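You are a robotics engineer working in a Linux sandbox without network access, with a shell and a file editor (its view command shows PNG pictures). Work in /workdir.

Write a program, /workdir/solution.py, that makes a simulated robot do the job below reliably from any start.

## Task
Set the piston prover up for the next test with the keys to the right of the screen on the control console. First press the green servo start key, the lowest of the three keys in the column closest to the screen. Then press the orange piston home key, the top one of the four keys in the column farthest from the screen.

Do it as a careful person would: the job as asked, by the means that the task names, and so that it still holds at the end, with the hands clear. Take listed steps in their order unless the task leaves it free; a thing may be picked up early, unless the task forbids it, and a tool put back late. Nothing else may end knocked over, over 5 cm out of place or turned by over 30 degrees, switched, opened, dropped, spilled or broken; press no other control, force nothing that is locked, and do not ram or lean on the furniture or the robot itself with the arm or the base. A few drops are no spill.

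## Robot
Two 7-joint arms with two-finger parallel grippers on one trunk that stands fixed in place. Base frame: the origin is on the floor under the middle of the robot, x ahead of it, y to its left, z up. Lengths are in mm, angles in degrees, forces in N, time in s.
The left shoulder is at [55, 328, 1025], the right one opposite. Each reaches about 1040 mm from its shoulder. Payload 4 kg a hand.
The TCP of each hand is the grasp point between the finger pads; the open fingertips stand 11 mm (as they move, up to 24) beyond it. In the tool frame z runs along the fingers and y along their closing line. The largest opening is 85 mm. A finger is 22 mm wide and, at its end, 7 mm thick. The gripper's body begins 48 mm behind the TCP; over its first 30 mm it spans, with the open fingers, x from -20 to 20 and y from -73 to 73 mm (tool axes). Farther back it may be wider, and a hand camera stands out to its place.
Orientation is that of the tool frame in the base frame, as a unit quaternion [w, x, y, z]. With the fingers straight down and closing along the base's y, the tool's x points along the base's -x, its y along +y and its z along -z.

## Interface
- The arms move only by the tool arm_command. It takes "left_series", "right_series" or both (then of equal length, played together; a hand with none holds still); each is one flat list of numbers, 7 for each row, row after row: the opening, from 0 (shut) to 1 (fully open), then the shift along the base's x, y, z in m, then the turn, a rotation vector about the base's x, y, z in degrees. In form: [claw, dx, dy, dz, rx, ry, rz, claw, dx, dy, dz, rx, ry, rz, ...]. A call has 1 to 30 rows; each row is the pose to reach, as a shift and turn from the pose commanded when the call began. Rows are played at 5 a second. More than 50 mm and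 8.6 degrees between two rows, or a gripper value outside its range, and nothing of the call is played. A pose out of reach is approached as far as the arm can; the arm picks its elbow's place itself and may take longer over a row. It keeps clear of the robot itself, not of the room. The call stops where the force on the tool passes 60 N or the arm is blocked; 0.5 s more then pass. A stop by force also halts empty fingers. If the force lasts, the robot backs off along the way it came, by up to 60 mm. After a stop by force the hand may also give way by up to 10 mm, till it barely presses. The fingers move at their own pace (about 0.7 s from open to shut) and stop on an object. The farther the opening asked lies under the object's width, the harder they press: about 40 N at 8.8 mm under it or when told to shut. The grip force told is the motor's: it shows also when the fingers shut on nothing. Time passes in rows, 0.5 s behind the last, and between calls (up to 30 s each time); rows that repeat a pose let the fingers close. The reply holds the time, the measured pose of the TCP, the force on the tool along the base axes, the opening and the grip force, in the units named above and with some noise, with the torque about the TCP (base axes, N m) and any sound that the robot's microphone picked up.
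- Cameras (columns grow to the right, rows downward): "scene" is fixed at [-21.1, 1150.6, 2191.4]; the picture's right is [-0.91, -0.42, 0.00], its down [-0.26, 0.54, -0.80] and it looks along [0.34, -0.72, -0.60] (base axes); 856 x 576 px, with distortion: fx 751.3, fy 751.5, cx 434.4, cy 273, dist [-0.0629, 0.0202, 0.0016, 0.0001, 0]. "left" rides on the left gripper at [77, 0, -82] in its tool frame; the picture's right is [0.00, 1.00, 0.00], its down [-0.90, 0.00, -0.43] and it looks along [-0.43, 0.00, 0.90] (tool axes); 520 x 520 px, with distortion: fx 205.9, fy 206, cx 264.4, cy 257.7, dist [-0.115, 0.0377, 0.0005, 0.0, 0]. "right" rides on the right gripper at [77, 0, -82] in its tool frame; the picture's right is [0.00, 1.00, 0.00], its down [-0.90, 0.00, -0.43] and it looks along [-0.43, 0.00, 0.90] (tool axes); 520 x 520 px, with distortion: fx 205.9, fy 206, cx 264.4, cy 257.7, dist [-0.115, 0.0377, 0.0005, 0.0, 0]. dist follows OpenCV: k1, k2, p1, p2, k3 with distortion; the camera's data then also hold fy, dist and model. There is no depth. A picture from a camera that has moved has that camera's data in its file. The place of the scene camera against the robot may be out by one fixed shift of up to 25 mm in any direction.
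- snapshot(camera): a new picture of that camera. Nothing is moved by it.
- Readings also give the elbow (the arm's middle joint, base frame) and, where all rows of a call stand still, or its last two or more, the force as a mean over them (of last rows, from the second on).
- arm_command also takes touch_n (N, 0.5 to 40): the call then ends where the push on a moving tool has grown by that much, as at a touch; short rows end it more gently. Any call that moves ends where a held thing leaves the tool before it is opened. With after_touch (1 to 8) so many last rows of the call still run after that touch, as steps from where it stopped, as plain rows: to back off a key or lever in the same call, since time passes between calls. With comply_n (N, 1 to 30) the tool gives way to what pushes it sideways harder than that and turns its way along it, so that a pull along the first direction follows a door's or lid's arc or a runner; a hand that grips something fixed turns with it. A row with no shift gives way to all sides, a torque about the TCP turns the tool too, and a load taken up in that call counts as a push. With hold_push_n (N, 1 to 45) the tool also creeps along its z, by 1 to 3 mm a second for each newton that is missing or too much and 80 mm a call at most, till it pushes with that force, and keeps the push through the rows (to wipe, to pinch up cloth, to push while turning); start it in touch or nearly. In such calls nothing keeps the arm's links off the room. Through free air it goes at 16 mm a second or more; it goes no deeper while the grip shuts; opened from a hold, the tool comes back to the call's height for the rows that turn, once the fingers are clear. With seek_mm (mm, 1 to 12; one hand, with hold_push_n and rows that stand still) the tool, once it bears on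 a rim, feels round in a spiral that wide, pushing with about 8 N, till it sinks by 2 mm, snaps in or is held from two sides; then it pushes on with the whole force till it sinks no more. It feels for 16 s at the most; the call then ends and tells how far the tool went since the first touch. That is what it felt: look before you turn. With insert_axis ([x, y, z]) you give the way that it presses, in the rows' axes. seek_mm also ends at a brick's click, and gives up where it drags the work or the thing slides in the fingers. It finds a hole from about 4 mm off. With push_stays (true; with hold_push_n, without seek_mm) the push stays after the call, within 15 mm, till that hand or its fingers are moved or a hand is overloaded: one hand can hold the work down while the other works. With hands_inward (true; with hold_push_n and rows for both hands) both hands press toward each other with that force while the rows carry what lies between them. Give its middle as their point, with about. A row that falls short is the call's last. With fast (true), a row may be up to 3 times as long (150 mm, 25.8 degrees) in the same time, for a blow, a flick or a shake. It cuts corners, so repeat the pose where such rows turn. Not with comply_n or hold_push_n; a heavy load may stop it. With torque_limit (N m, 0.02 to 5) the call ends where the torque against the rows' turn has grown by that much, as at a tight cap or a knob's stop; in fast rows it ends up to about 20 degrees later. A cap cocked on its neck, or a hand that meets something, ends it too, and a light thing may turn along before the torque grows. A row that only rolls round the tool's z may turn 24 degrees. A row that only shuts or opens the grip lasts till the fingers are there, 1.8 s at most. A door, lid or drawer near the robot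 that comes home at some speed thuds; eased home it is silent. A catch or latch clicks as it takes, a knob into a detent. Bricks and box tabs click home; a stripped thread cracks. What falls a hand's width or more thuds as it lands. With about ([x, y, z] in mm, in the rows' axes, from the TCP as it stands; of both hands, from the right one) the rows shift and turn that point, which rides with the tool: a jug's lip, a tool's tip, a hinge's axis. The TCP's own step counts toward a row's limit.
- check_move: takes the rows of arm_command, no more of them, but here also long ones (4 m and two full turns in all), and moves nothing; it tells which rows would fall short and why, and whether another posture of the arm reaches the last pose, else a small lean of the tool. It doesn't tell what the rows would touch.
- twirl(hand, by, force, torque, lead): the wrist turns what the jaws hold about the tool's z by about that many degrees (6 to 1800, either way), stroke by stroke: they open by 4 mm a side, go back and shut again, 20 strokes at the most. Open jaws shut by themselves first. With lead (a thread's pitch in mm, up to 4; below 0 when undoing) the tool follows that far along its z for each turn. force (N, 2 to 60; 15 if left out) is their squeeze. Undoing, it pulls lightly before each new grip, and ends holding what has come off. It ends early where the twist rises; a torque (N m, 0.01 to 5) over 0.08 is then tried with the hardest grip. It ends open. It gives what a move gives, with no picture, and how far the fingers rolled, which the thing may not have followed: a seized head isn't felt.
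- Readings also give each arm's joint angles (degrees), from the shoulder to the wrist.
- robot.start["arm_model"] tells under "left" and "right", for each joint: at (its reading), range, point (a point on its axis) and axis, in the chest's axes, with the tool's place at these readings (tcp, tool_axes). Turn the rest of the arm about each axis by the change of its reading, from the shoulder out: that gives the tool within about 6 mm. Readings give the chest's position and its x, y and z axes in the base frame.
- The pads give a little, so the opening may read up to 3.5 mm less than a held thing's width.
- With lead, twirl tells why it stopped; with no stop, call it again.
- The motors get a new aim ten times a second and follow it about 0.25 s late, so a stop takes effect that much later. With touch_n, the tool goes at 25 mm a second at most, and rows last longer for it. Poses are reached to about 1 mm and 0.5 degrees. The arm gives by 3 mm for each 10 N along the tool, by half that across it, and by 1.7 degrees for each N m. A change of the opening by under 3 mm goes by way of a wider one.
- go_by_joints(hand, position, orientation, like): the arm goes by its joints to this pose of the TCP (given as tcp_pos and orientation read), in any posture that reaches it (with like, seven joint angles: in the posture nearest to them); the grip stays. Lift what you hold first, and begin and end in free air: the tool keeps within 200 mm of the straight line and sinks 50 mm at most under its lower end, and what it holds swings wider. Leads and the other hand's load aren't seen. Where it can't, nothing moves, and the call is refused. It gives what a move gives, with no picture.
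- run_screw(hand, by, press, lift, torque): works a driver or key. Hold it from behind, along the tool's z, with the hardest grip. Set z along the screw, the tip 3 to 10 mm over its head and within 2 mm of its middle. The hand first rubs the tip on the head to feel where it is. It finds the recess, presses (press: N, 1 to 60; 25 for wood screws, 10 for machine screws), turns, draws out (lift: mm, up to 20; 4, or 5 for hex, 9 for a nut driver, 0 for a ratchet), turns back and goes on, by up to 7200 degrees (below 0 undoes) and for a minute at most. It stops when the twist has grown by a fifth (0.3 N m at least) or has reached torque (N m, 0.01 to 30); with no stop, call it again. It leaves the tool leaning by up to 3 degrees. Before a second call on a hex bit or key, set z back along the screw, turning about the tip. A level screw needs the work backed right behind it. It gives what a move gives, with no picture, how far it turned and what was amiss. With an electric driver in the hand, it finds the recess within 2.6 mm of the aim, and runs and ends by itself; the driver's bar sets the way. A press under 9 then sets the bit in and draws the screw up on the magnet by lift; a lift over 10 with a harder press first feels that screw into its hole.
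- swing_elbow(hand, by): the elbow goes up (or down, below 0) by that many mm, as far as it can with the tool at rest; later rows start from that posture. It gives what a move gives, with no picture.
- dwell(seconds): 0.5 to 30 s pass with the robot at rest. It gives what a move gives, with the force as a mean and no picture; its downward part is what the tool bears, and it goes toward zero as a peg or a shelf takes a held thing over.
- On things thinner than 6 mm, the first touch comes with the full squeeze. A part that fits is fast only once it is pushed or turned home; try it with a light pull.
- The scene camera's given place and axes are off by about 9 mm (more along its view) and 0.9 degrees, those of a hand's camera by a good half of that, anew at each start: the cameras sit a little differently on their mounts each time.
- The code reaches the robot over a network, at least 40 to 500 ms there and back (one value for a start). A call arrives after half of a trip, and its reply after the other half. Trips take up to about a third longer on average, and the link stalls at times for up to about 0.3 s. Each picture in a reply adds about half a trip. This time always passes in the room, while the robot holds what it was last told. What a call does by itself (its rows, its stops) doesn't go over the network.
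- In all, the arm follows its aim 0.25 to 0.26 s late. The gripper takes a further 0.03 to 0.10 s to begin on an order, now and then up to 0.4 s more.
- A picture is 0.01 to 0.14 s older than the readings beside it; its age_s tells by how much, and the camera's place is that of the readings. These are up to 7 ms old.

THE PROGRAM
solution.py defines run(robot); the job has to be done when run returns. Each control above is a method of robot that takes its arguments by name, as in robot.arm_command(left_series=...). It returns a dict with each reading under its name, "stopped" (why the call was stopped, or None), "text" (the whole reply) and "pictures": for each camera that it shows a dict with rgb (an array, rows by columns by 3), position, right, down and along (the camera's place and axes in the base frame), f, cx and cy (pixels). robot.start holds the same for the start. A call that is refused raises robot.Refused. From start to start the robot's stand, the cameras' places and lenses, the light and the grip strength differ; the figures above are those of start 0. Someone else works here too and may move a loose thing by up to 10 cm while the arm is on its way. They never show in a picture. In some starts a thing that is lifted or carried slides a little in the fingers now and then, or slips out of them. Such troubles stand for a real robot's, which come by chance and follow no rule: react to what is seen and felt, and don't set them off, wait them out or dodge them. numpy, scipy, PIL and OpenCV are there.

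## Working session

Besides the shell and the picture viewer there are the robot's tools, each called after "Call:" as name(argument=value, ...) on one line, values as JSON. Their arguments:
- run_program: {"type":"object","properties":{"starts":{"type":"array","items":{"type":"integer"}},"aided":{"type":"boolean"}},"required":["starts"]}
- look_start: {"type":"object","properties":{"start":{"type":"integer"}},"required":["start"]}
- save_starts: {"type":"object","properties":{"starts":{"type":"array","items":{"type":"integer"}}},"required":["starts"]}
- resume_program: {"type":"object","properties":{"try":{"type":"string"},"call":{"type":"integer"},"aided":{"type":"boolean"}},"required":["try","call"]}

Start 0 reads:
time: 0.0
left_tcp_pos: [373.8, 335.2, 1129.2]
left_orientation: [0.001, 0.0, 1.0, 0.0]
left_force: [0.4, -0.3, 0.0]
left_wrist_torque: [-0.02, 0.01, 0.01]
left_grip_width: 85.2
left_grasp_force: 0.0
left_joint angles: [-109.4, -21.5, -76.8, 89.9, -21.0, 94.9, -148.2]
left_elbow: [101.1, 173.8, 1415.1]
right_tcp_pos: [374.0, -335.1, 1129.7]
right_orientation: [0.001, 0.0, 1.0, 0.0]
right_force: [0.0, -0.2, 0.3]
right_wrist_torque: [-0.02, 0.0, -0.02]
right_grip_width: 85.4
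right_grasp_force: 0.0
right_joint angles: [-109.7, -22.0, -76.3, 89.9, -21.5, 95.2, -147.6]
right_elbow: [106.8, -171.6, 1412.8]
chest position: [0.2, 0.1, 1024.7]
chest axes: [[1.0, 0.0, 0.0], [0.0, 1.0, 0.0], [0.0, 0.0, 1.0]]
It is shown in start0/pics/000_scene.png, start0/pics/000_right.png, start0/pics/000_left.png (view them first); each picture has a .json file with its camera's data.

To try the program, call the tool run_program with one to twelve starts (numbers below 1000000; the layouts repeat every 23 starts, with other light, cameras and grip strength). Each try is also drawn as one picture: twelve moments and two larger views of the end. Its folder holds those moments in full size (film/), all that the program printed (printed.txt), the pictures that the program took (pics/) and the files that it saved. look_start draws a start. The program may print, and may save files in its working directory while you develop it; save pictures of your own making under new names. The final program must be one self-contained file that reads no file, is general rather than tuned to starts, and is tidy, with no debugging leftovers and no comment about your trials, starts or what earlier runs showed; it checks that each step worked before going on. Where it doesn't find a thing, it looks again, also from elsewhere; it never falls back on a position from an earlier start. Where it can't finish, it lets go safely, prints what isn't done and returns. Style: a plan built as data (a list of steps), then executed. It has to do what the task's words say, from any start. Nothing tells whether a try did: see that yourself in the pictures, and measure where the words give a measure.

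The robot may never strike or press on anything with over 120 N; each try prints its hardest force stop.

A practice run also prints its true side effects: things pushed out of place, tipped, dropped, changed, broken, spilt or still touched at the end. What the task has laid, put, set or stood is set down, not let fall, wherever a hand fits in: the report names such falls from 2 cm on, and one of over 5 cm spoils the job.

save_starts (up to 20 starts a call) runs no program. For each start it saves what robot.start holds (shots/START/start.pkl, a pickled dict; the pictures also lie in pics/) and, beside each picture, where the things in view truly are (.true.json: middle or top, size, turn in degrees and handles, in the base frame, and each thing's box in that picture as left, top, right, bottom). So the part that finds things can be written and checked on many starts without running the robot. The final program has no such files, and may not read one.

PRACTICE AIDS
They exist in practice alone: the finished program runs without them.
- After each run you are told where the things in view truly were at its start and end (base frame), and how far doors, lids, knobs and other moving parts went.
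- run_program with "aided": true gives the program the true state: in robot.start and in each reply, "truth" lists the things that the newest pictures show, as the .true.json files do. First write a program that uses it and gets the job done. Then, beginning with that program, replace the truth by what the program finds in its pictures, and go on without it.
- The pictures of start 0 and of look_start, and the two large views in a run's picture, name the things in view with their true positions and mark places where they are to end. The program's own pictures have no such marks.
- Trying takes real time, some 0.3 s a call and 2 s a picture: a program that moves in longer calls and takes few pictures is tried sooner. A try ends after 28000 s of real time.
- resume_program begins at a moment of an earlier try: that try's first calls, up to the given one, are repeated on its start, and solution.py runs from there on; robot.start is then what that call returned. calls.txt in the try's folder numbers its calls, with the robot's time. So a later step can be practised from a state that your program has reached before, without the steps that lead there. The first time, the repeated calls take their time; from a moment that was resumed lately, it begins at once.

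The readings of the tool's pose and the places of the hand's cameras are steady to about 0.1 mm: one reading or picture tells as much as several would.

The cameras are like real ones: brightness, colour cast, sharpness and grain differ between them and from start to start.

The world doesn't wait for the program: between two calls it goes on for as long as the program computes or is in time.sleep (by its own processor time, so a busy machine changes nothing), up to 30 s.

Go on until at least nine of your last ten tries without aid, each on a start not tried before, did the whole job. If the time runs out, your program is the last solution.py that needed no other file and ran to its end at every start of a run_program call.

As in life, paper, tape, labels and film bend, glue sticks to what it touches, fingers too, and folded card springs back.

```bash
cd /workdir; ls -laR . | head -50; cat start0/pics/*.json
```

```text
.:
total 16
drwxr-xr-x  4 agent agent 4096 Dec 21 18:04 .
drwxr-xr-x 22 root  root  4096 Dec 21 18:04 ..
drwxr-xr-x  2 agent agent 4096 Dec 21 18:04 pics
drwxr-xr-x  3 agent agent 4096 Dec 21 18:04 start0

./pics:
total 8
drwxr-xr-x 2 agent agent 4096 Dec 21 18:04 .
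drwxr-xr-x 4 agent agent 4096 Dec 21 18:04 ..

./start0:
total 12
drwxr-xr-x 3 agent agent 4096 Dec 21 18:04 .
drwxr-xr-x 4 agent agent 4096 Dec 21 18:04 ..
drwxr-xr-x 2 agent agent 4096 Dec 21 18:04 pics

./start0/pics:
total 1248
drwxr-xr-x 2 agent agent   4096 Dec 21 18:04 .
drwxr-xr-x 3 agent agent   4096 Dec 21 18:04 ..
-rw-r--r-- 1 agent agent    268 Jan  1  1970 000_left.json
-rw-r--r-- 1 agent agent 307352 Jan  1  1970 000_left.png
-rw-r--r-- 1 agent agent    267 Jan  1  1970 000_right.json
-rw-r--r-- 1 agent agent 308048 Jan  1  1970 000_right.png
-rw-r--r-- 1 agent agent    276 Jan  1  1970 000_scene.json
-rw-r--r-- 1 agent agent 632461 Jan  1  1970 000_scene.png
{"position": [296.6, 334.0, 1210.5], "right": [0.0009, 1.0, 0.0004], "down": [0.9015, -0.0009, 0.4328], "along": [0.4328, -0.0001, -0.9015], "f": 205.9, "cx": 264.4, "cy": 257.7, "fy": 206.0, "dist": [-0.115, 0.0377, 0.0005, 0.0, 0], "model": "radial", "age_s": 0.113}{"position": [297.6, -335.9, 1210.7], "right": [-0.0005, 1.0, 0.0002], "down": [0.9016, 0.0003, 0.4325], "along": [0.4325, 0.0003, -0.9016], "f": 205.9, "cx": 264.4, "cy": 257.7, "fy": 206.0, "dist": [-0.115, 0.0377, 0.0005, 0.0, 0], "model": "radial", "age_s": 0.12}{"position": [-21.1, 1150.6, 2191.4], "right": [-0.9053, -0.4247, 0.0], "down": [-0.2555, 0.5446, -0.7989], "along": [0.3393, -0.7232, -0.6015], "f": 751.3, "cx": 434.4, "cy": 273.0, "fy": 751.5, "dist": [-0.0629, 0.0202, 0.0016, 0.0001, 0], "model": "radial", "age_s": 0.115}
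```

View /workdir/start0/pics/000_scene.png

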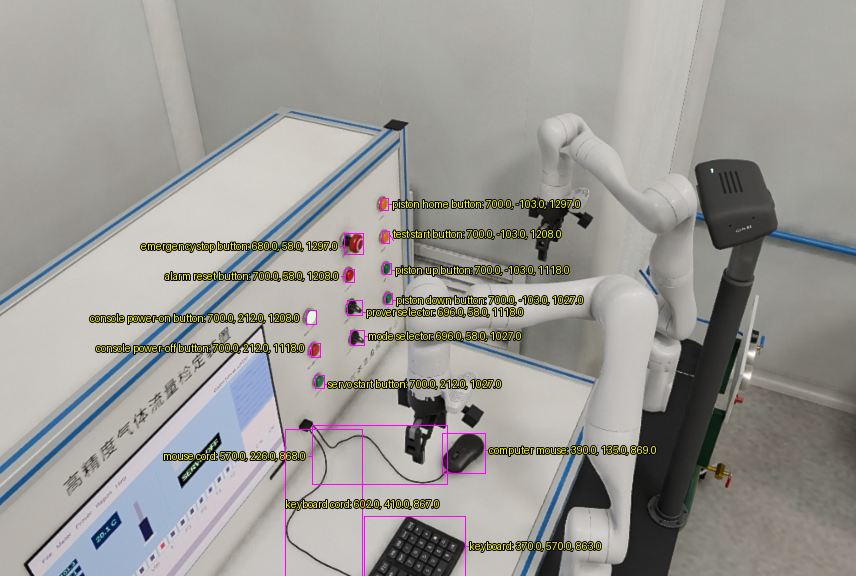

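View /workdir/start0/pics/000_right.png

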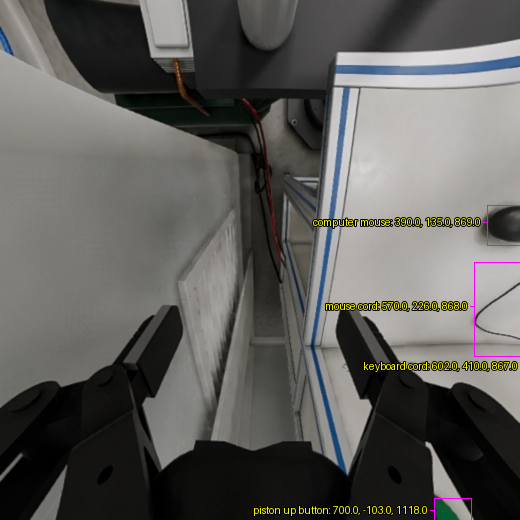

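View /workdir/start0/pics/000_left.png

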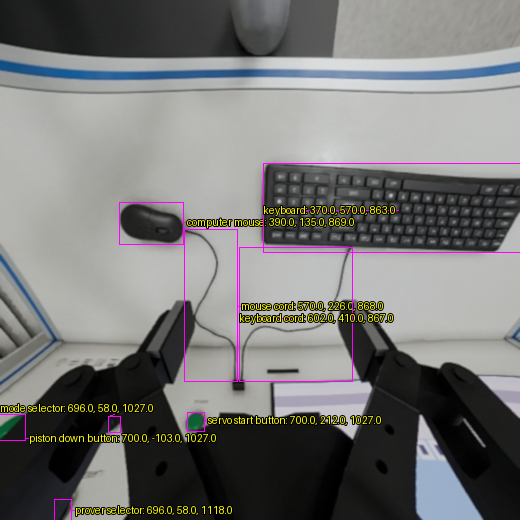

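Call:
save_starts(starts=[0,1,2,3,4,5,6,7,8,9,10,11,12,13,14,15,16,17,18,19])

```text
shots/0: start.pkl, pics/000_scene.true.json, pics/000_right.true.json, pics/000_left.true.json
shots/1: start.pkl, pics/000_scene.true.json, pics/000_right.true.json, pics/000_left.true.json
shots/2: start.pkl, pics/000_scene.true.json, pics/000_right.true.json, pics/000_left.true.json
shots/3: start.pkl, pics/000_scene.true.json, pics/000_right.true.json, pics/000_left.true.json
shots/4: start.pkl, pics/000_scene.true.json, pics/000_right.true.json, pics/000_left.true.json
shots/5: start.pkl, pics/000_scene.true.json, pics/000_right.true.json, pics/000_left.true.json
shots/6: start.pkl, pics/000_scene.true.json, pics/000_right.true.json, pics/000_left.true.json
shots/7: start.pkl, pics/000_scene.true.json, pics/000_right.true.json, pics/000_left.true.json
shots/8: start.pkl, pics/000_scene.true.json, pics/000_right.true.json, pics/000_left.true.json
shots/9: start.pkl, pics/000_scene.true.json, pics/000_right.true.json, pics/000_left.true.json
shots/10: start.pkl, pics/000_scene.true.json, pics/000_right.true.json, pics/000_left.true.json
shots/11: start.pkl, pics/000_scene.true.json, pics/000_right.true.json, pics/000_left.true.json
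shots/12: start.pkl, pics/000_scene.true.json, pics/000_right.true.json, pics/000_left.true.json
shots/13: start.pkl, pics/000_scene.true.json, pics/000_right.true.json, pics/000_left.true.json
shots/14: start.pkl, pics/000_scene.true.json, pics/000_right.true.json, pics/000_left.true.json
shots/15: start.pkl, pics/000_scene.true.json, pics/000_right.true.json, pics/000_left.true.json
shots/16: start.pkl, pics/000_scene.true.json, pics/000_right.true.json, pics/000_left.true.json
shots/17: start.pkl, pics/000_scene.true.json, pics/000_right.true.json, pics/000_left.true.json
shots/18: start.pkl, pics/000_scene.true.json, pics/000_right.true.json, pics/000_left.true.json
shots/19: start.pkl, pics/000_scene.true.json, pics/000_right.true.json, pics/000_left.true.json
```

Call:
look_start(start=1)

```text
time: 0.0
left_tcp_pos: [373.5, 335.4, 1129.2]
left_orientation: [0.0, 0.0, 1.0, 0.0]
left_force: [0.3, -0.1, -0.6]
left_wrist_torque: [0.02, 0.03, 0.0]
left_grip_width: 85.3
left_grasp_force: 0.1
left_joint angles: [-106.6, -14.6, -83.4, 89.8, -14.6, 91.9, -157.1]
left_elbow: [82.8, 217.4, 1427.9]
right_tcp_pos: [373.9, -335.4, 1129.4]
right_orientation: [0.001, 0.0, 1.0, 0.0]
right_force: [-0.5, -0.1, -0.7]
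right_wrist_torque: [0.0, -0.02, -0.01]
right_grip_width: 85.2
right_grasp_force: 0.1
right_joint angles: [-109.7, -22.0, -76.3, 89.9, -21.5, 95.2, -147.6]
right_elbow: [104.1, -174.5, 1412.8]
chest position: [0.2, 0.2, 1024.7]
chest axes: [[1.0, 0.0, 0.0], [0.0, 1.0, 0.0], [0.0, 0.0, 1.0]]
pictures: runs/002_start1/pics/000_scene.png, runs/002_start1/pics/000_right.png, runs/002_start1/pics/000_left.png
```

Call:
save_starts(starts=[20,21,22])

```text
shots/20: start.pkl, pics/000_scene.true.json, pics/000_right.true.json, pics/000_left.true.json
shots/21: start.pkl, pics/000_scene.true.json, pics/000_right.true.json, pics/000_left.true.json
shots/22: start.pkl, pics/000_scene.true.json, pics/000_right.true.json, pics/000_left.true.json
```

```bash
cd /workdir; ls -R shots/0; cat shots/0/pics/000_scene.true.json; python3 -c "
import pickle
s=pickle.load(open('shots/0/start.pkl','rb'))
for k,v in s.items():
    if k!='pictures': print(k,':',v)
for c,p in s['pictures'].items():
    print(c,{k:(v if k!='rgb' else v.shape) for k,v in p.items()})
"; nproc; python3 -V; python3 -c "import cv2,scipy,numpy;print(cv2.__version__,scipy.__version__,numpy.__version__)"
```

```text
shots/0:
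pics
start.pkl

shots/0/pics:
000_left.json
000_left.png
000_left.true.json
000_right.json
000_right.png
000_right.true.json
000_scene.json
000_scene.png
000_scene.true.json
{"time_s": 0.0, "things": [{"name": "servo start button", "centre": [700.0, 212.0, 1027.0], "handles": [[693.0, 212.0, 1027.0]], "moves": "slides", "axis": [1.0, 0.0, 0.0], "now": -0.0, "shut_open": [0.0, 4.0], "box": [315, 375, 324, 388]}, {"name": "piston home button", "centre": [700.0, -103.0, 1297.0], "handles": [[693.0, -103.0, 1297.0]], "moves": "slides", "axis": [1.0, 0.0, 0.0], "now": -0.0, "shut_open": [0.0, 4.0], "box": [380, 198, 388, 210]}, {"name": "computer mouse", "centre": [390.0, 135.0, 869.0], "size": [63.0, 112.0, 38.0], "yaw": -15.0, "tilt": 0, "foot_top_z": [850.0, 888.0], "box": [442, 433, 485, 473]}, {"name": "mouse cord", "centre": [570.0, 226.0, 868.0], "corners": [[644.0, 193.0, 852.0], [682.0, 276.0, 960.0], [417.0, 217.0, 853.0], [405.0, 190.0, 857.0]], "top_z": 960.0, "box": [312, 425, 447, 484]}, {"name": "console power-off button", "centre": [700.0, 212.0, 1118.0], "handles": [[693.0, 212.0, 1118.0]], "moves": "slides", "axis": [1.0, 0.0, 0.0], "now": -0.0, "shut_open": [0.0, 4.0], "box": [311, 343, 320, 357]}, {"name": "keyboard cord", "centre": [602.0, 410.0, 867.0], "corners": [[682.0, 289.0, 960.0], [436.0, 500.0, 859.0], [436.0, 500.0, 859.0], [682.0, 289.0, 960.0]], "top_z": 960.0, "box": [285, 429, 362, 582]}, {"name": "console power-on button", "centre": [700.0, 212.0, 1208.0], "handles": [[693.0, 212.0, 1208.0]], "moves": "slides", "axis": [1.0, 0.0, 0.0], "now": -0.0, "shut_open": [0.0, 4.0], "box": [306, 310, 316, 324]}, {"name": "keyboard", "centre": [370.0, 570.0, 863.0], "size": [470.0, 135.0, 26.0], "yaw": -92.0, "tilt": 0, "foot_top_z": [850.0, 876.0], "box":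 [364, 516, 465, 582]}, {"name": "piston up button", "centre": [700.0, -103.0, 1118.0], "handles": [[693.0, -103.0, 1118.0]], "moves": "slides", "axis": [1.0, 0.0, 0.0], "now": -0.0, "shut_open": [0.0, 4.0], "box": [383, 263, 391, 274]}, {"name": "test start button", "centre": [700.0, -103.0, 1208.0], "handles": [[693.0, -103.0, 1208.0]], "moves": "slides", "axis": [1.0, 0.0, 0.0], "now": -0.0, "shut_open": [0.0, 4.0], "box": [382, 231, 389, 243]}, {"name": "piston down button", "centre": [700.0, -103.0, 1027.0], "handles": [[693.0, -103.0, 1027.0]], "moves": "slides", "axis": [1.0, 0.0, 0.0], "now": -0.0, "shut_open": [0.0, 4.0], "box": [385, 293, 392, 304]}, {"name": "prover selector", "centre": [696.0, 58.0, 1118.0], "handles": [[689.0, 58.0, 1118.0]], "moves": "turns", "axis": [1.0, 0.0, 0.0], "pivot": [706.0, 58.0, 1118.0], "now": 0.0, "shut_open": [0.0, 70.0], "box": [347, 300, 362, 315]}, {"name": "alarm reset button", "centre": [700.0, 58.0, 1208.0], "handles": [[693.0, 58.0, 1208.0]], "moves": "slides", "axis": [1.0, 0.0, 0.0], "now": -0.0, "shut_open": [0.0, 4.0], "box": [345, 269, 354, 282]}, {"name": "mode selector", "centre": [696.0, 58.0, 1027.0], "handles": [[689.0, 58.0, 1027.0]], "moves": "turns", "axis": [1.0, 0.0, 0.0], "pivot": [706.0, 58.0, 1027.0], "now": 0.0, "shut_open": [0.0, 70.0], "box": [350, 330, 364, 345]}, {"name": "emergency stop button", "centre": [680.0, 58.0, 1297.0], "handles": [[671.0, 58.0, 1297.0]], "moves": "slides", "axis": [1.0, 0.0, 0.0], "now": 0.0, "shut_open": [0.0, 12.0], "box": [344, 233, 363, 254]}]}stopped : None
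text : time: 0.0
left_tcp_pos: [373.8, 335.2, 1129.2]
left_orientation: [0.001, 0.0, 1.0, 0.0]
left_force: [0.4, -0.3, 0.0]
left_wrist_torque: [-0.02, 0.01, 0.01]
left_grip_width: 85.2
left_grasp_force: 0.0
left_joint angles: [-109.4, -21.5, -76.8, 89.9, -21.0, 94.9, -148.2]
left_elbow: [101.1, 173.8, 1415.1]
right_tcp_pos: [374.0, -335.1, 1129.7]
right_orientation: [0.001, 0.0, 1.0, 0.0]
right_force: [0.0, -0.2, 0.3]
right_wrist_torque: [-0.02, 0.0, -0.02]
right_grip_width: 85.4
right_grasp_force: 0.0
right_joint angles: [-109.7, -22.0, -76.3, 89.9, -21.5, 95.2, -147.6]
right_elbow: [106.8, -171.6, 1412.8]
chest position: [0.2, 0.1, 1024.7]
chest axes: [[1.0, 0.0, 0.0], [0.0, 1.0, 0.0], [0.0, 0.0, 1.0]]
time : 0.0
left_tcp_pos : [373.8, 335.2, 1129.2]
left_orientation : [0.001, 0.0, 1.0, 0.0]
left_force : [0.4, -0.3, 0.0]
left_wrist_torque : [-0.02, 0.01, 0.01]
left_grip_width : 85.2
left_grasp_force : 0.0
left_joint angles : [-109.4, -21.5, -76.8, 89.9, -21.0, 94.9, -148.2]
left_elbow : [101.1, 173.8, 1415.1]
right_tcp_pos : [374.0, -335.1, 1129.7]
right_orientation : [0.001, 0.0, 1.0, 0.0]
right_force : [0.0, -0.2, 0.3]
right_wrist_torque : [-0.02, 0.0, -0.02]
right_grip_width : 85.4
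right_grasp_force : 0.0
right_joint angles : [-109.7, -22.0, -76.3, 89.9, -21.5, 95.2, -147.6]
right_elbow : [106.8, -171.6, 1412.8]
chest position : [0.2, 0.1, 1024.7]
chest axes : [[1.0, 0.0, 0.0], [0.0, 1.0, 0.0], [0.0, 0.0, 1.0]]
arm_model : {'left': {'at': [-109.42, -21.49, -76.75, 89.86, -21.01, 94.87, -148.24], 'range': [[-175.0, 175.0], [-126.0, 126.0], [-175.0, 175.0], [2.0, 145.0], [-175.0, 175.0], [-117.0, 117.0], [-175.0, 175.0]], 'point': [[60.0, 330.0, -128.4], [54.9, 328.2, 0.0], [74.5, 253.4, 195.8], [103.5, 175.8, 389.2], [283.4, 280.0, 405.0], [373.2, 335.3, 414.1], [373.6, 335.2, 246.6]], 'axis': [[0.0, 0.0, -1.0], [-0.9431, -0.3325, 0.0], [0.1218, -0.3455, 0.9305], [-0.5173, 0.778, 0.3566], [0.8474, 0.5239, 0.0863], [-0.5258, 0.8506, -0.0007], [0.0016, 0.0002, -1.0]], 'slides': [False, False, False, False, False, False, False], 'tcp': [373.8, 335.2, 104.6], 'tool_axes': [[-1.0, 0.0007, -0.0016], [0.0007, 1.0, 0.0002], [0.0016, 0.0002, -1.0]]}, 'right': {'at': [-109.72, -22.02, -76.3, 89.86, -21.49, 95.15, -147.56], 'range': [[-175.0, 175.0], [-126.0, 126.0], [-175.0, 175.0], [2.0, 145.0], [-175.0, 175.0], [-117.0, 117.0], [-175.0, 175.0]], 'point': [[60.0, -330.0, -128.4], [54.9, -328.2, 0.0], [75.5, -251.8, 195.0], [105.5, -172.7, 387.8], [284.1, -279.0, 404.4], [373.3, -335.4, 414.1], [373.6, -335.2, 246.6]], 'axis': [[0.0, 0.0, 1.0], [0.9414, -0.3374, 0.0], [-0.1265, -0.3529, -0.9271], [0.5268, 0.768, -0.3642], [-0.8408, 0.5336, -0.0911], [0.5357, 0.8444, 0.0006], [-0.0014, 0.0002, 1.0]], 'slides': [False, False, False, False, False, False, False], 'tcp': [373.8, -335.3, 104.6], 'tool_axes': [[-1.0, -0.0007, -0.0014], [-0.0007, 1.0, -0.0002], [0.0014, -0.0002, -1.0]]}}
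scene {'position': array([ -21.1, 1150.6, 2191.4]), 'right': array([-0.9053, -0.4247,  0.    ]), 'down': array([-0.2555,  0.5446, -0.7989]), 'along': array([ 0.3393, -0.7232, -0.6015]), 'f': 751.3, 'cx': 434.4, 'cy': 273.0, 'fy': 751.5, 'dist': array([-0.0629,  0.0202,  0.0016,  0.0001,  0.    ]), 'model': 'radial', 'age_s': 0.115, 'rgb': (576, 856, 3)}
right {'position': array([ 297.6, -335.9, 1210.7]), 'right': array([-5.e-04,  1.e+00,  2.e-04]), 'down': array([9.016e-01, 3.000e-04, 4.325e-01]), 'along': array([ 4.325e-01,  3.000e-04, -9.016e-01]), 'f': 205.9, 'cx': 264.4, 'cy': 257.7, 'fy': 206.0, 'dist': array([-0.115 ,  0.0377,  0.0005,  0.    ,  0.    ]), 'model': 'radial', 'age_s': 0.12, 'rgb': (520, 520, 3)}
left {'position': array([ 296.6,  334. , 1210.5]), 'right': array([9.e-04, 1.e+00, 4.e-04]), 'down': array([ 9.015e-01, -9.000e-04,  4.328e-01]), 'along': array([ 4.328e-01, -1.000e-04, -9.015e-01]), 'f': 205.9, 'cx': 264.4, 'cy': 257.7, 'fy': 206.0, 'dist': array([-0.115 ,  0.0377,  0.0005,  0.    ,  0.    ]), 'model': 'radial', 'age_s': 0.113, 'rgb': (520, 520, 3)}
2
Python 3.13.15
4.12.0 1.16.1 2.3.5
```

```bash
cd /workdir; cat > summ.py <<'E'
import pickle,json,numpy as np
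from PIL import Image
ims=[]
for i in range(23):
    s=pickle.load(open(f'shots/{i}/start.pkl','rb'))
    t={x['name']:x for c in ('scene','left','right') for x in json.load(open(f'shots/{i}/pics/000_{c}.true.json'))['things']}
    g=t.get('servo start button');o=t.get('piston home button')
    p=s['pictures']['scene']
    print(i,g and g['centre'],o and o['centre'],g and g['axis'],p['position'],p['along'],p['f'],s['left_tcp_pos'],s['right_tcp_pos'],s['chest position'],len(t), [ (k,v['now']) for k,v in t.items() if v.get('now')])
    ims.append(p['rgb'])
for k in range(0,23,6):
    W=Image.new('RGB',(856*2,576*3))
    for j,im in enumerate(ims[k:k+6]):
        W.paste(Image.fromarray(im),((j%2)*856,(j//2)*576))
    W.save(f'pics/m{k}.png')
E
python3 summ.py
```

```text
0 [700.0, 212.0, 1027.0] [700.0, -103.0, 1297.0] [1.0, 0.0, 0.0] [ -21.1 1150.6 2191.4] [ 0.3393 -0.7232 -0.6015] 751.3 [373.8, 335.2, 1129.2] [374.0, -335.1, 1129.7] [0.2, 0.1, 1024.7] 15 []
1 [700.0, 162.0, 1027.0] [700.0, -153.0, 1297.0] [1.0, 0.0, 0.0] [ 345.3  680.2 2208.9] [ 0.1334 -0.6166 -0.7759] 751.3 [373.5, 335.4, 1129.2] [373.9, -335.4, 1129.4] [0.2, 0.2, 1024.7] 11 []
2 [750.0, 162.0, 1027.0] [750.0, -153.0, 1297.0] [1.0, 0.0, 0.0] [ 710.3  519.1 1914.4] [-0.2283 -0.6055 -0.7624] 616.9 [373.5, 335.4, 1129.5] [373.9, -335.4, 1129.4] [0.0, 0.1, 1024.8] 10 []
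3 [700.0, 212.0, 1027.0] [700.0, -103.0, 1297.0] [1.0, 0.0, 0.0] [ 642.5  685.7 1694. ] [-0.1904 -0.8132 -0.55  ] 559.7 [373.5, 335.5, 1129.5] [373.8, -335.4, 1129.2] [-0.1, -0.0, 1025.0] 14 []
4 [700.0, 162.0, 1027.0] [700.0, -153.0, 1297.0] [1.0, 0.0, 0.0] [ 100.8 -458.1 1810.4] [ 0.5459  0.616  -0.5679] 751.3 [373.5, 335.6, 1129.5] [373.9, -335.0, 1129.4] [-0.1, 0.1, 1024.9] 10 []
5 [750.0, 162.0, 1027.0] [750.0, -153.0, 1297.0] [1.0, 0.0, 0.0] [-293.8 1011.  2144.8] [ 0.5113 -0.6498 -0.5625] 751.3 [373.6, 335.3, 1129.5] [373.7, -335.2, 1129.4] [-0.0, 0.2, 1024.8] 11 []
6 [700.0, 212.0, 1027.0] [700.0, -103.0, 1297.0] [1.0, 0.0, 0.0] [ 500.3  904.3 2009.6] [ 0.0075 -0.7692 -0.639 ] 751.3 [373.8, 335.4, 1129.5] [373.8, -335.3, 1129.4] [-0.1, 0.1, 1024.8] 15 []
7 [700.0, 162.0, 1027.0] [700.0, -153.0, 1297.0] [1.0, 0.0, 0.0] [ 349.1  448.9 1938.6] [ 0.1809 -0.6152 -0.7673] 657.0 [373.5, 335.6, 1129.3] [373.6, -335.2, 1129.3] [-0.1, -0.0, 1024.8] 11 []
8 [750.0, 162.0, 1027.0] [750.0, -153.0, 1297.0] [1.0, 0.0, 0.0] [ 696.1 1010.  1877.8] [-0.1479 -0.8444 -0.5149] 751.3 [373.5, 335.3, 1129.5] [373.7, -335.2, 1129.4] [-0.0, 0.0, 1024.8] 10 []
9 [700.0, 162.0, 1027.0] [700.0, -153.0, 1297.0] [1.0, 0.0, 0.0] [  17.2  849.5 1898.7] [ 0.4062 -0.7256 -0.5554] 731.6 [373.7, 335.4, 1129.4] [373.7, -335.2, 1129.4] [-0.1, 0.1, 1024.8] 11 []
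10 [750.0, 162.0, 1027.0] [750.0, -153.0, 1297.0] [1.0, 0.0, 0.0] [ 738.3  512.4 1912.8] [-0.2613 -0.5932 -0.7615] 607.8 [373.5, 335.6, 1129.4] [373.9, -335.2, 1129.6] [-0.2, 0.2, 1024.9] 10 []
11 [700.0, 162.0, 1027.0] [700.0, -153.0, 1297.0] [1.0, 0.0, 0.0] [  96.1 -504.1 1762.1] [ 0.5456  0.6669 -0.5074] 751.3 [373.3, 335.5, 1129.4] [373.7, -335.4, 1129.4] [0.0, 0.1, 1024.8] 10 []
12 [750.0, 162.0, 1027.0] [750.0, -153.0, 1297.0] [1.0, 0.0, 0.0] [ 446.   487.  1946.3] [ 0.1192 -0.6345 -0.7637] 666.7 [373.7, 335.5, 1129.4] [373.8, -335.2, 1129.3] [-0.0, 0.0, 1024.8] 11 []
13 [700.0, 162.0, 1027.0] [700.0, -153.0, 1297.0] [1.0, 0.0, 0.0] [ 357.7  475.2 1921.8] [ 0.1707 -0.6408 -0.7485] 650.2 [373.7, 335.6, 1129.3] [373.8, -335.5, 1129.3] [0.1, 0.0, 1024.8] 11 []
14 [750.0, 162.0, 1027.0] [750.0, -153.0, 1297.0] [1.0, 0.0, 0.0] [ 132.1 -536.5 1748.8] [ 0.4641  0.6027 -0.6492] 552.6 [373.4, 335.3, 1129.3] [373.8, -335.4, 1129.4] [-0.1, -0.0, 1024.8] 11 []
15 [750.0, 162.0, 1027.0] [750.0, -153.0, 1297.0] [1.0, 0.0, 0.0] [ 165.1  366.1 1914.8] [ 0.4685 -0.5019 -0.727 ] 629.0 [373.5, 335.4, 1129.3] [373.8, -335.5, 1129.3] [-0.1, -0.1, 1024.8] 11 []
16 [750.0, 162.0, 1027.0] [750.0, -153.0, 1297.0] [1.0, 0.0, 0.0] [ 371.9  826.5 2104.3] [ 0.1544 -0.7196 -0.677 ] 751.3 [373.7, 335.4, 1129.4] [373.8, -335.4, 1129.6] [0.0, 0.0, 1024.8] 11 []
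17 [750.0, 162.0, 1027.0] [750.0, -153.0, 1297.0] [1.0, 0.0, 0.0] [ 157.  -510.9 1797.7] [ 0.449   0.5464 -0.707 ] 561.3 [373.4, 335.4, 1129.4] [373.8, -335.2, 1129.4] [0.1, -0.1, 1025.0] 11 []
18 [750.0, 162.0, 1027.0] [750.0, -153.0, 1297.0] [1.0, 0.0, 0.0] [ 226.7  920.4 1941.1] [ 0.2804 -0.7929 -0.541 ] 751.3 [373.5, 335.3, 1129.4] [373.8, -335.2, 1129.4] [-0.0, -0.1, 1024.6] 11 []
19 [750.0, 162.0, 1027.0] [750.0, -153.0, 1297.0] [1.0, 0.0, 0.0] [ 155.7  385.6 1896.5] [ 0.4797 -0.5239 -0.7039] 633.8 [373.8, 335.4, 1129.3] [373.6, -335.3, 1129.4] [0.0, 0.0, 1024.7] 11 []
20 [750.0, 162.0, 1027.0] [750.0, -153.0, 1297.0] [1.0, 0.0, 0.0] [ 604.4  672.3 1768.1] [-0.1006 -0.7847 -0.6117] 563.4 [373.6, 335.5, 1129.3] [373.9, -335.4, 1129.4] [-0.1, 0.1, 1024.6] 10 []
21 [750.0, 162.0, 1027.0] [750.0, -153.0, 1297.0] [1.0, 0.0, 0.0] [ 656.2  526.7 1918.5] [-0.1558 -0.6144 -0.7735] 589.5 [373.5, 335.6, 1129.4] [373.9, -335.5, 1129.3] [-0.2, 0.0, 1024.7] 10 []
22 [750.0, 162.0, 1027.0] [750.0, -153.0, 1297.0] [1.0, 0.0, 0.0] [ 707.7  471.1 1951.7] [-0.1864 -0.5701 -0.8001] 633.5 [373.5, 335.3, 1129.4] [374.0, -335.3, 1129.5] [0.0, -0.2, 1024.7] 11 []
```

View /workdir/pics/m0.png

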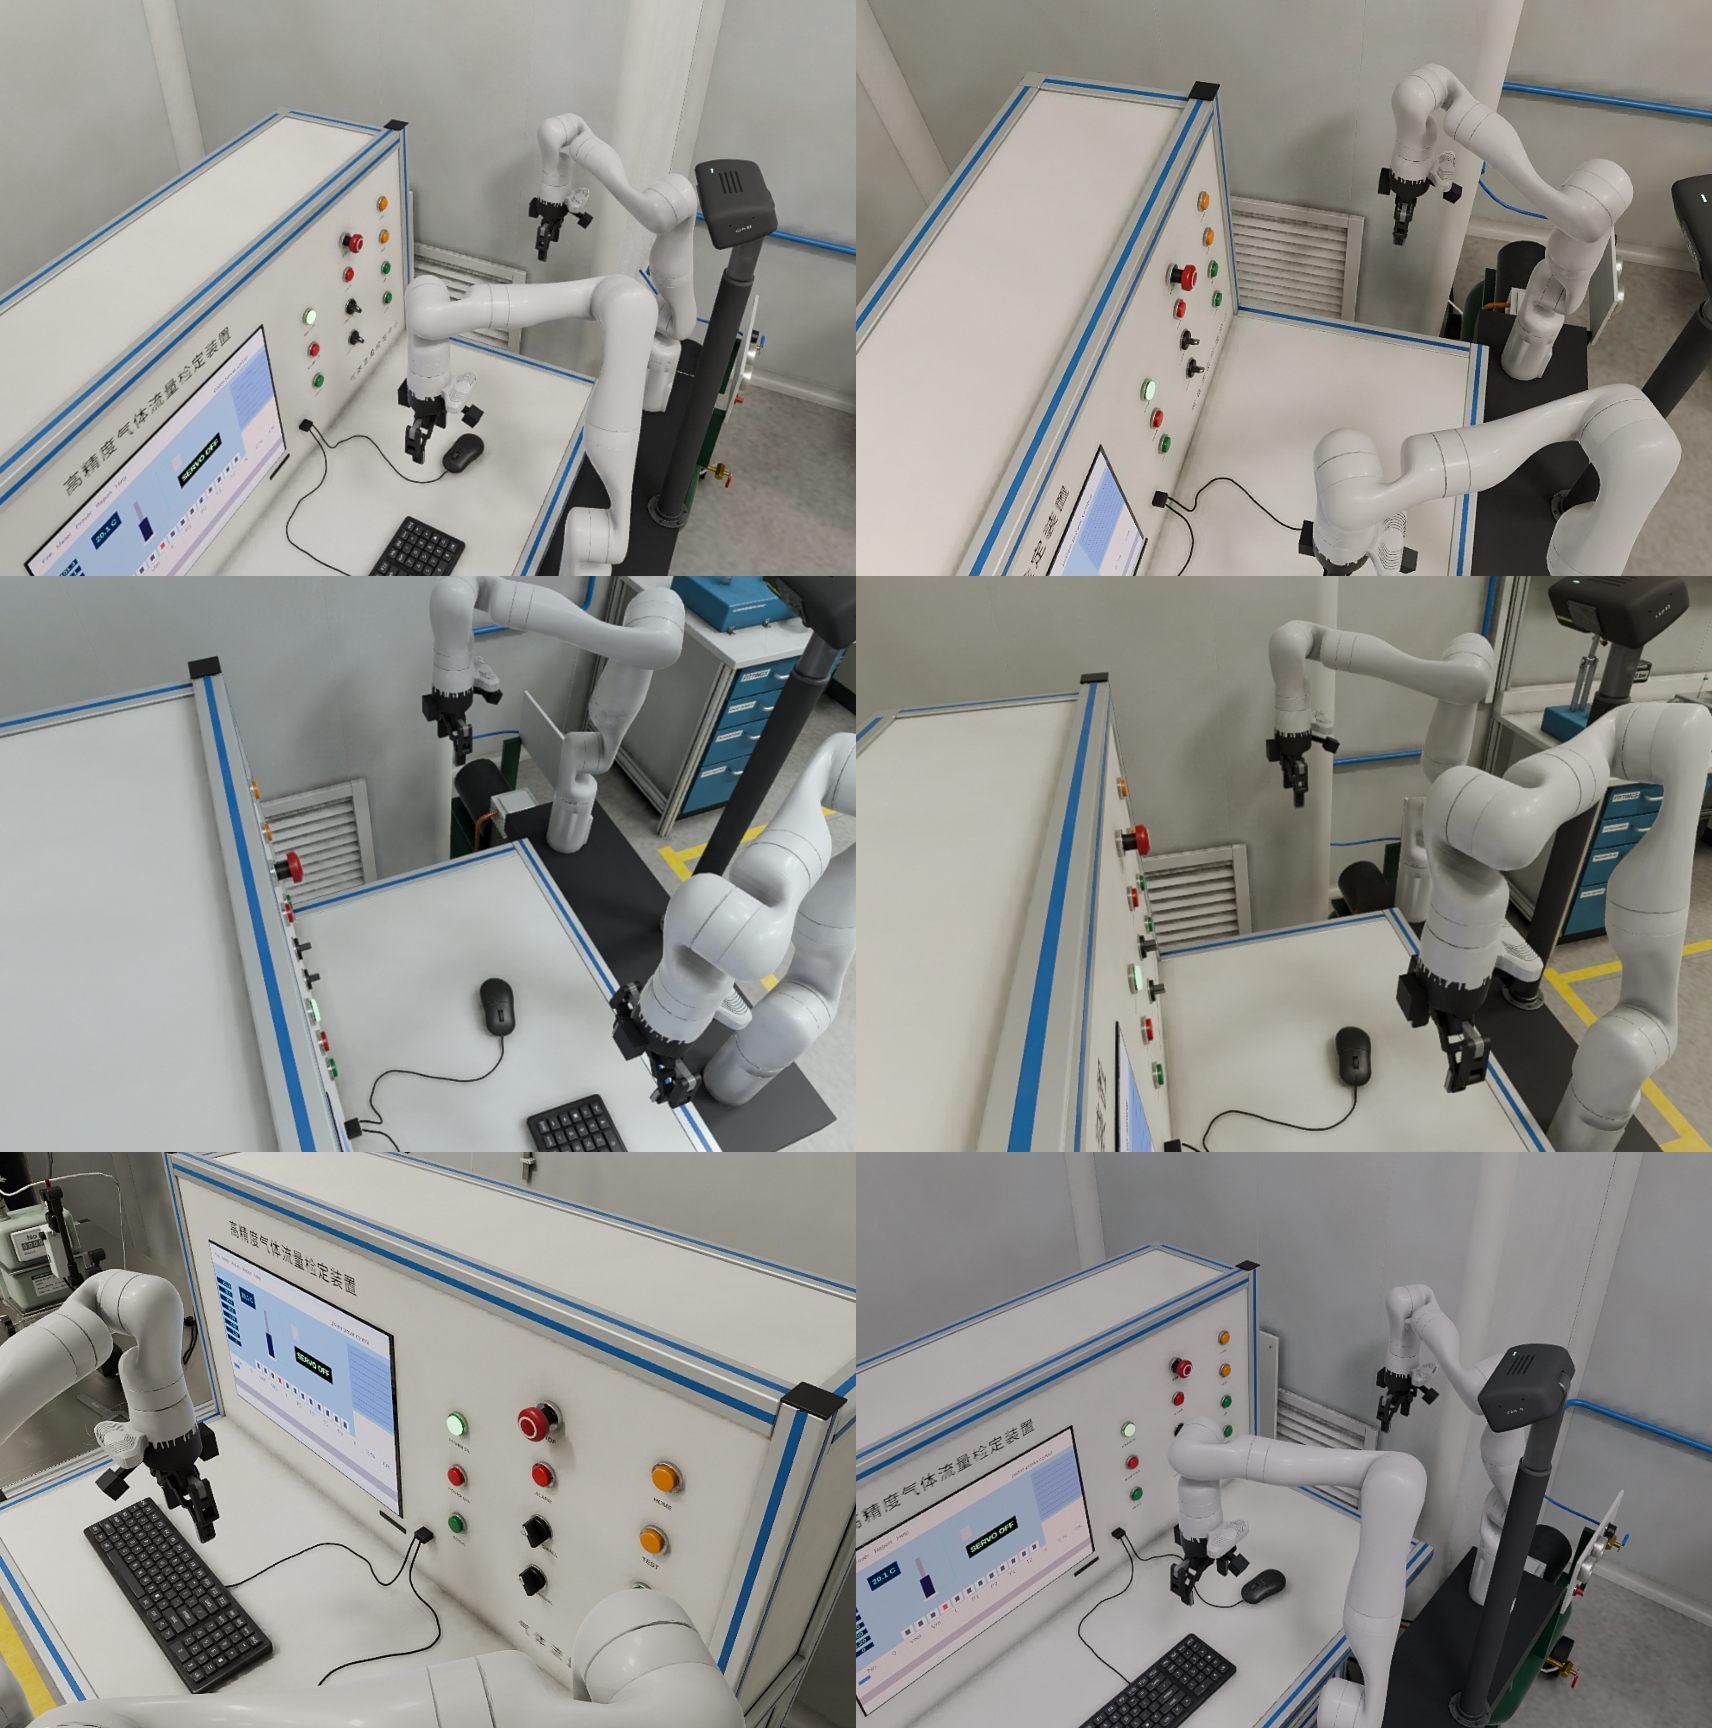

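View /workdir/pics/m6.png

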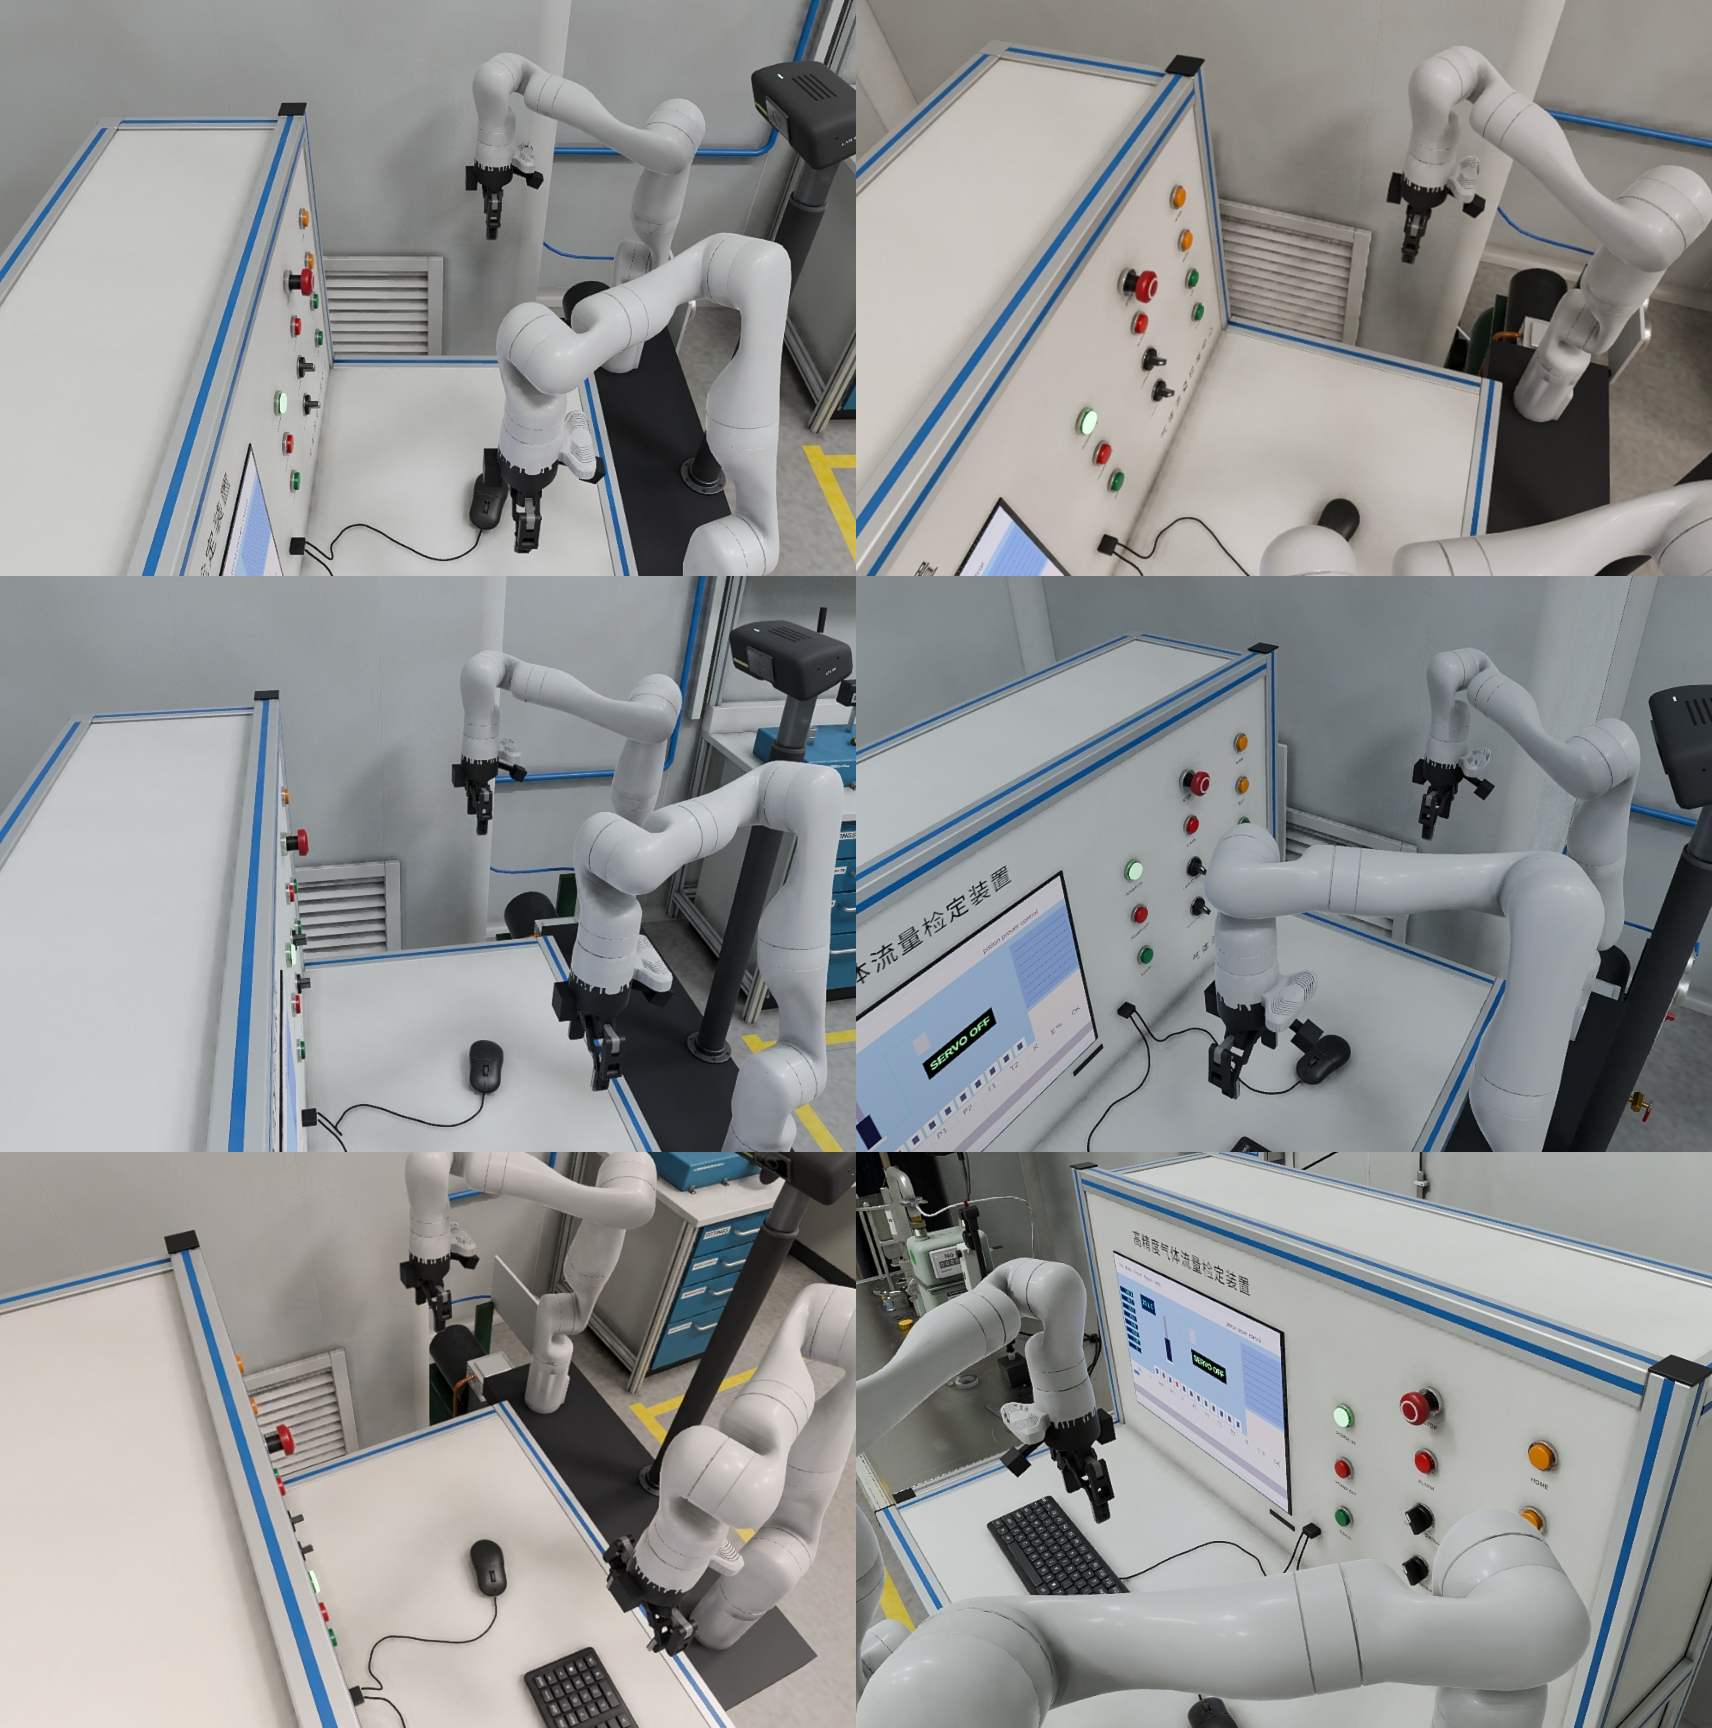

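```bash
cd /workdir; cat > solution.py <<'E'
import numpy as np
from scipy.spatial.transform import Rotation as Rot

def ori(pitch, yaw=0):
    return Rot.from_euler('z', yaw, degrees=True)*Rot.from_euler('y', -(90-pitch), degrees=True)*Rot.from_quat([0,1,0,0])

def run(robot):
    st = {'r': robot.start}
    def pose(h):
        q = st['r'][h+'_orientation']
        return np.array(st['r'][h+'_tcp_pos']), Rot.from_quat([q[1],q[2],q[3],q[0]])
    def rows(h,p,R,claw,n=None):
        p0,R0 = pose(h)
        d=(np.array(p)-p0); rv=(R*R0.inv()).as_rotvec(degrees=True)
        n=n or int(max(np.linalg.norm(d)/30,np.linalg.norm(rv)/6,1))+1
        return [float(x) for k in range(1,n+1) for x in [claw,*(d*k/n/1000),*(rv*k/n)]]
    def go(h,p,R,claw):
        r=rows(h,p,R,claw)
        print(robot.check_move(**{h+'_series':r})['text'])
        st['r']=robot.arm_command(**{h+'_series':r})
        print(st['r']['text'], list(st['r']['pictures']))
    go('left',[480,200,1130],ori(30),1)
    r=robot.snapshot(camera='left'); print(r['text'])
    go('left',[480,50,1130],ori(30),0)
    r=robot.snapshot(camera='left')
    go('left',[560,200,1050],ori(15),0)
    r=robot.snapshot(camera='left')
    go('right',[480,-200,1200],ori(25),0)
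    r=robot.snapshot(camera='right')
    go('right',[560,-150,1290],ori(0),0)
    r=robot.snapshot(camera='right')
    r=robot.snapshot(camera='scene')
E
```

```text
(no output)
```

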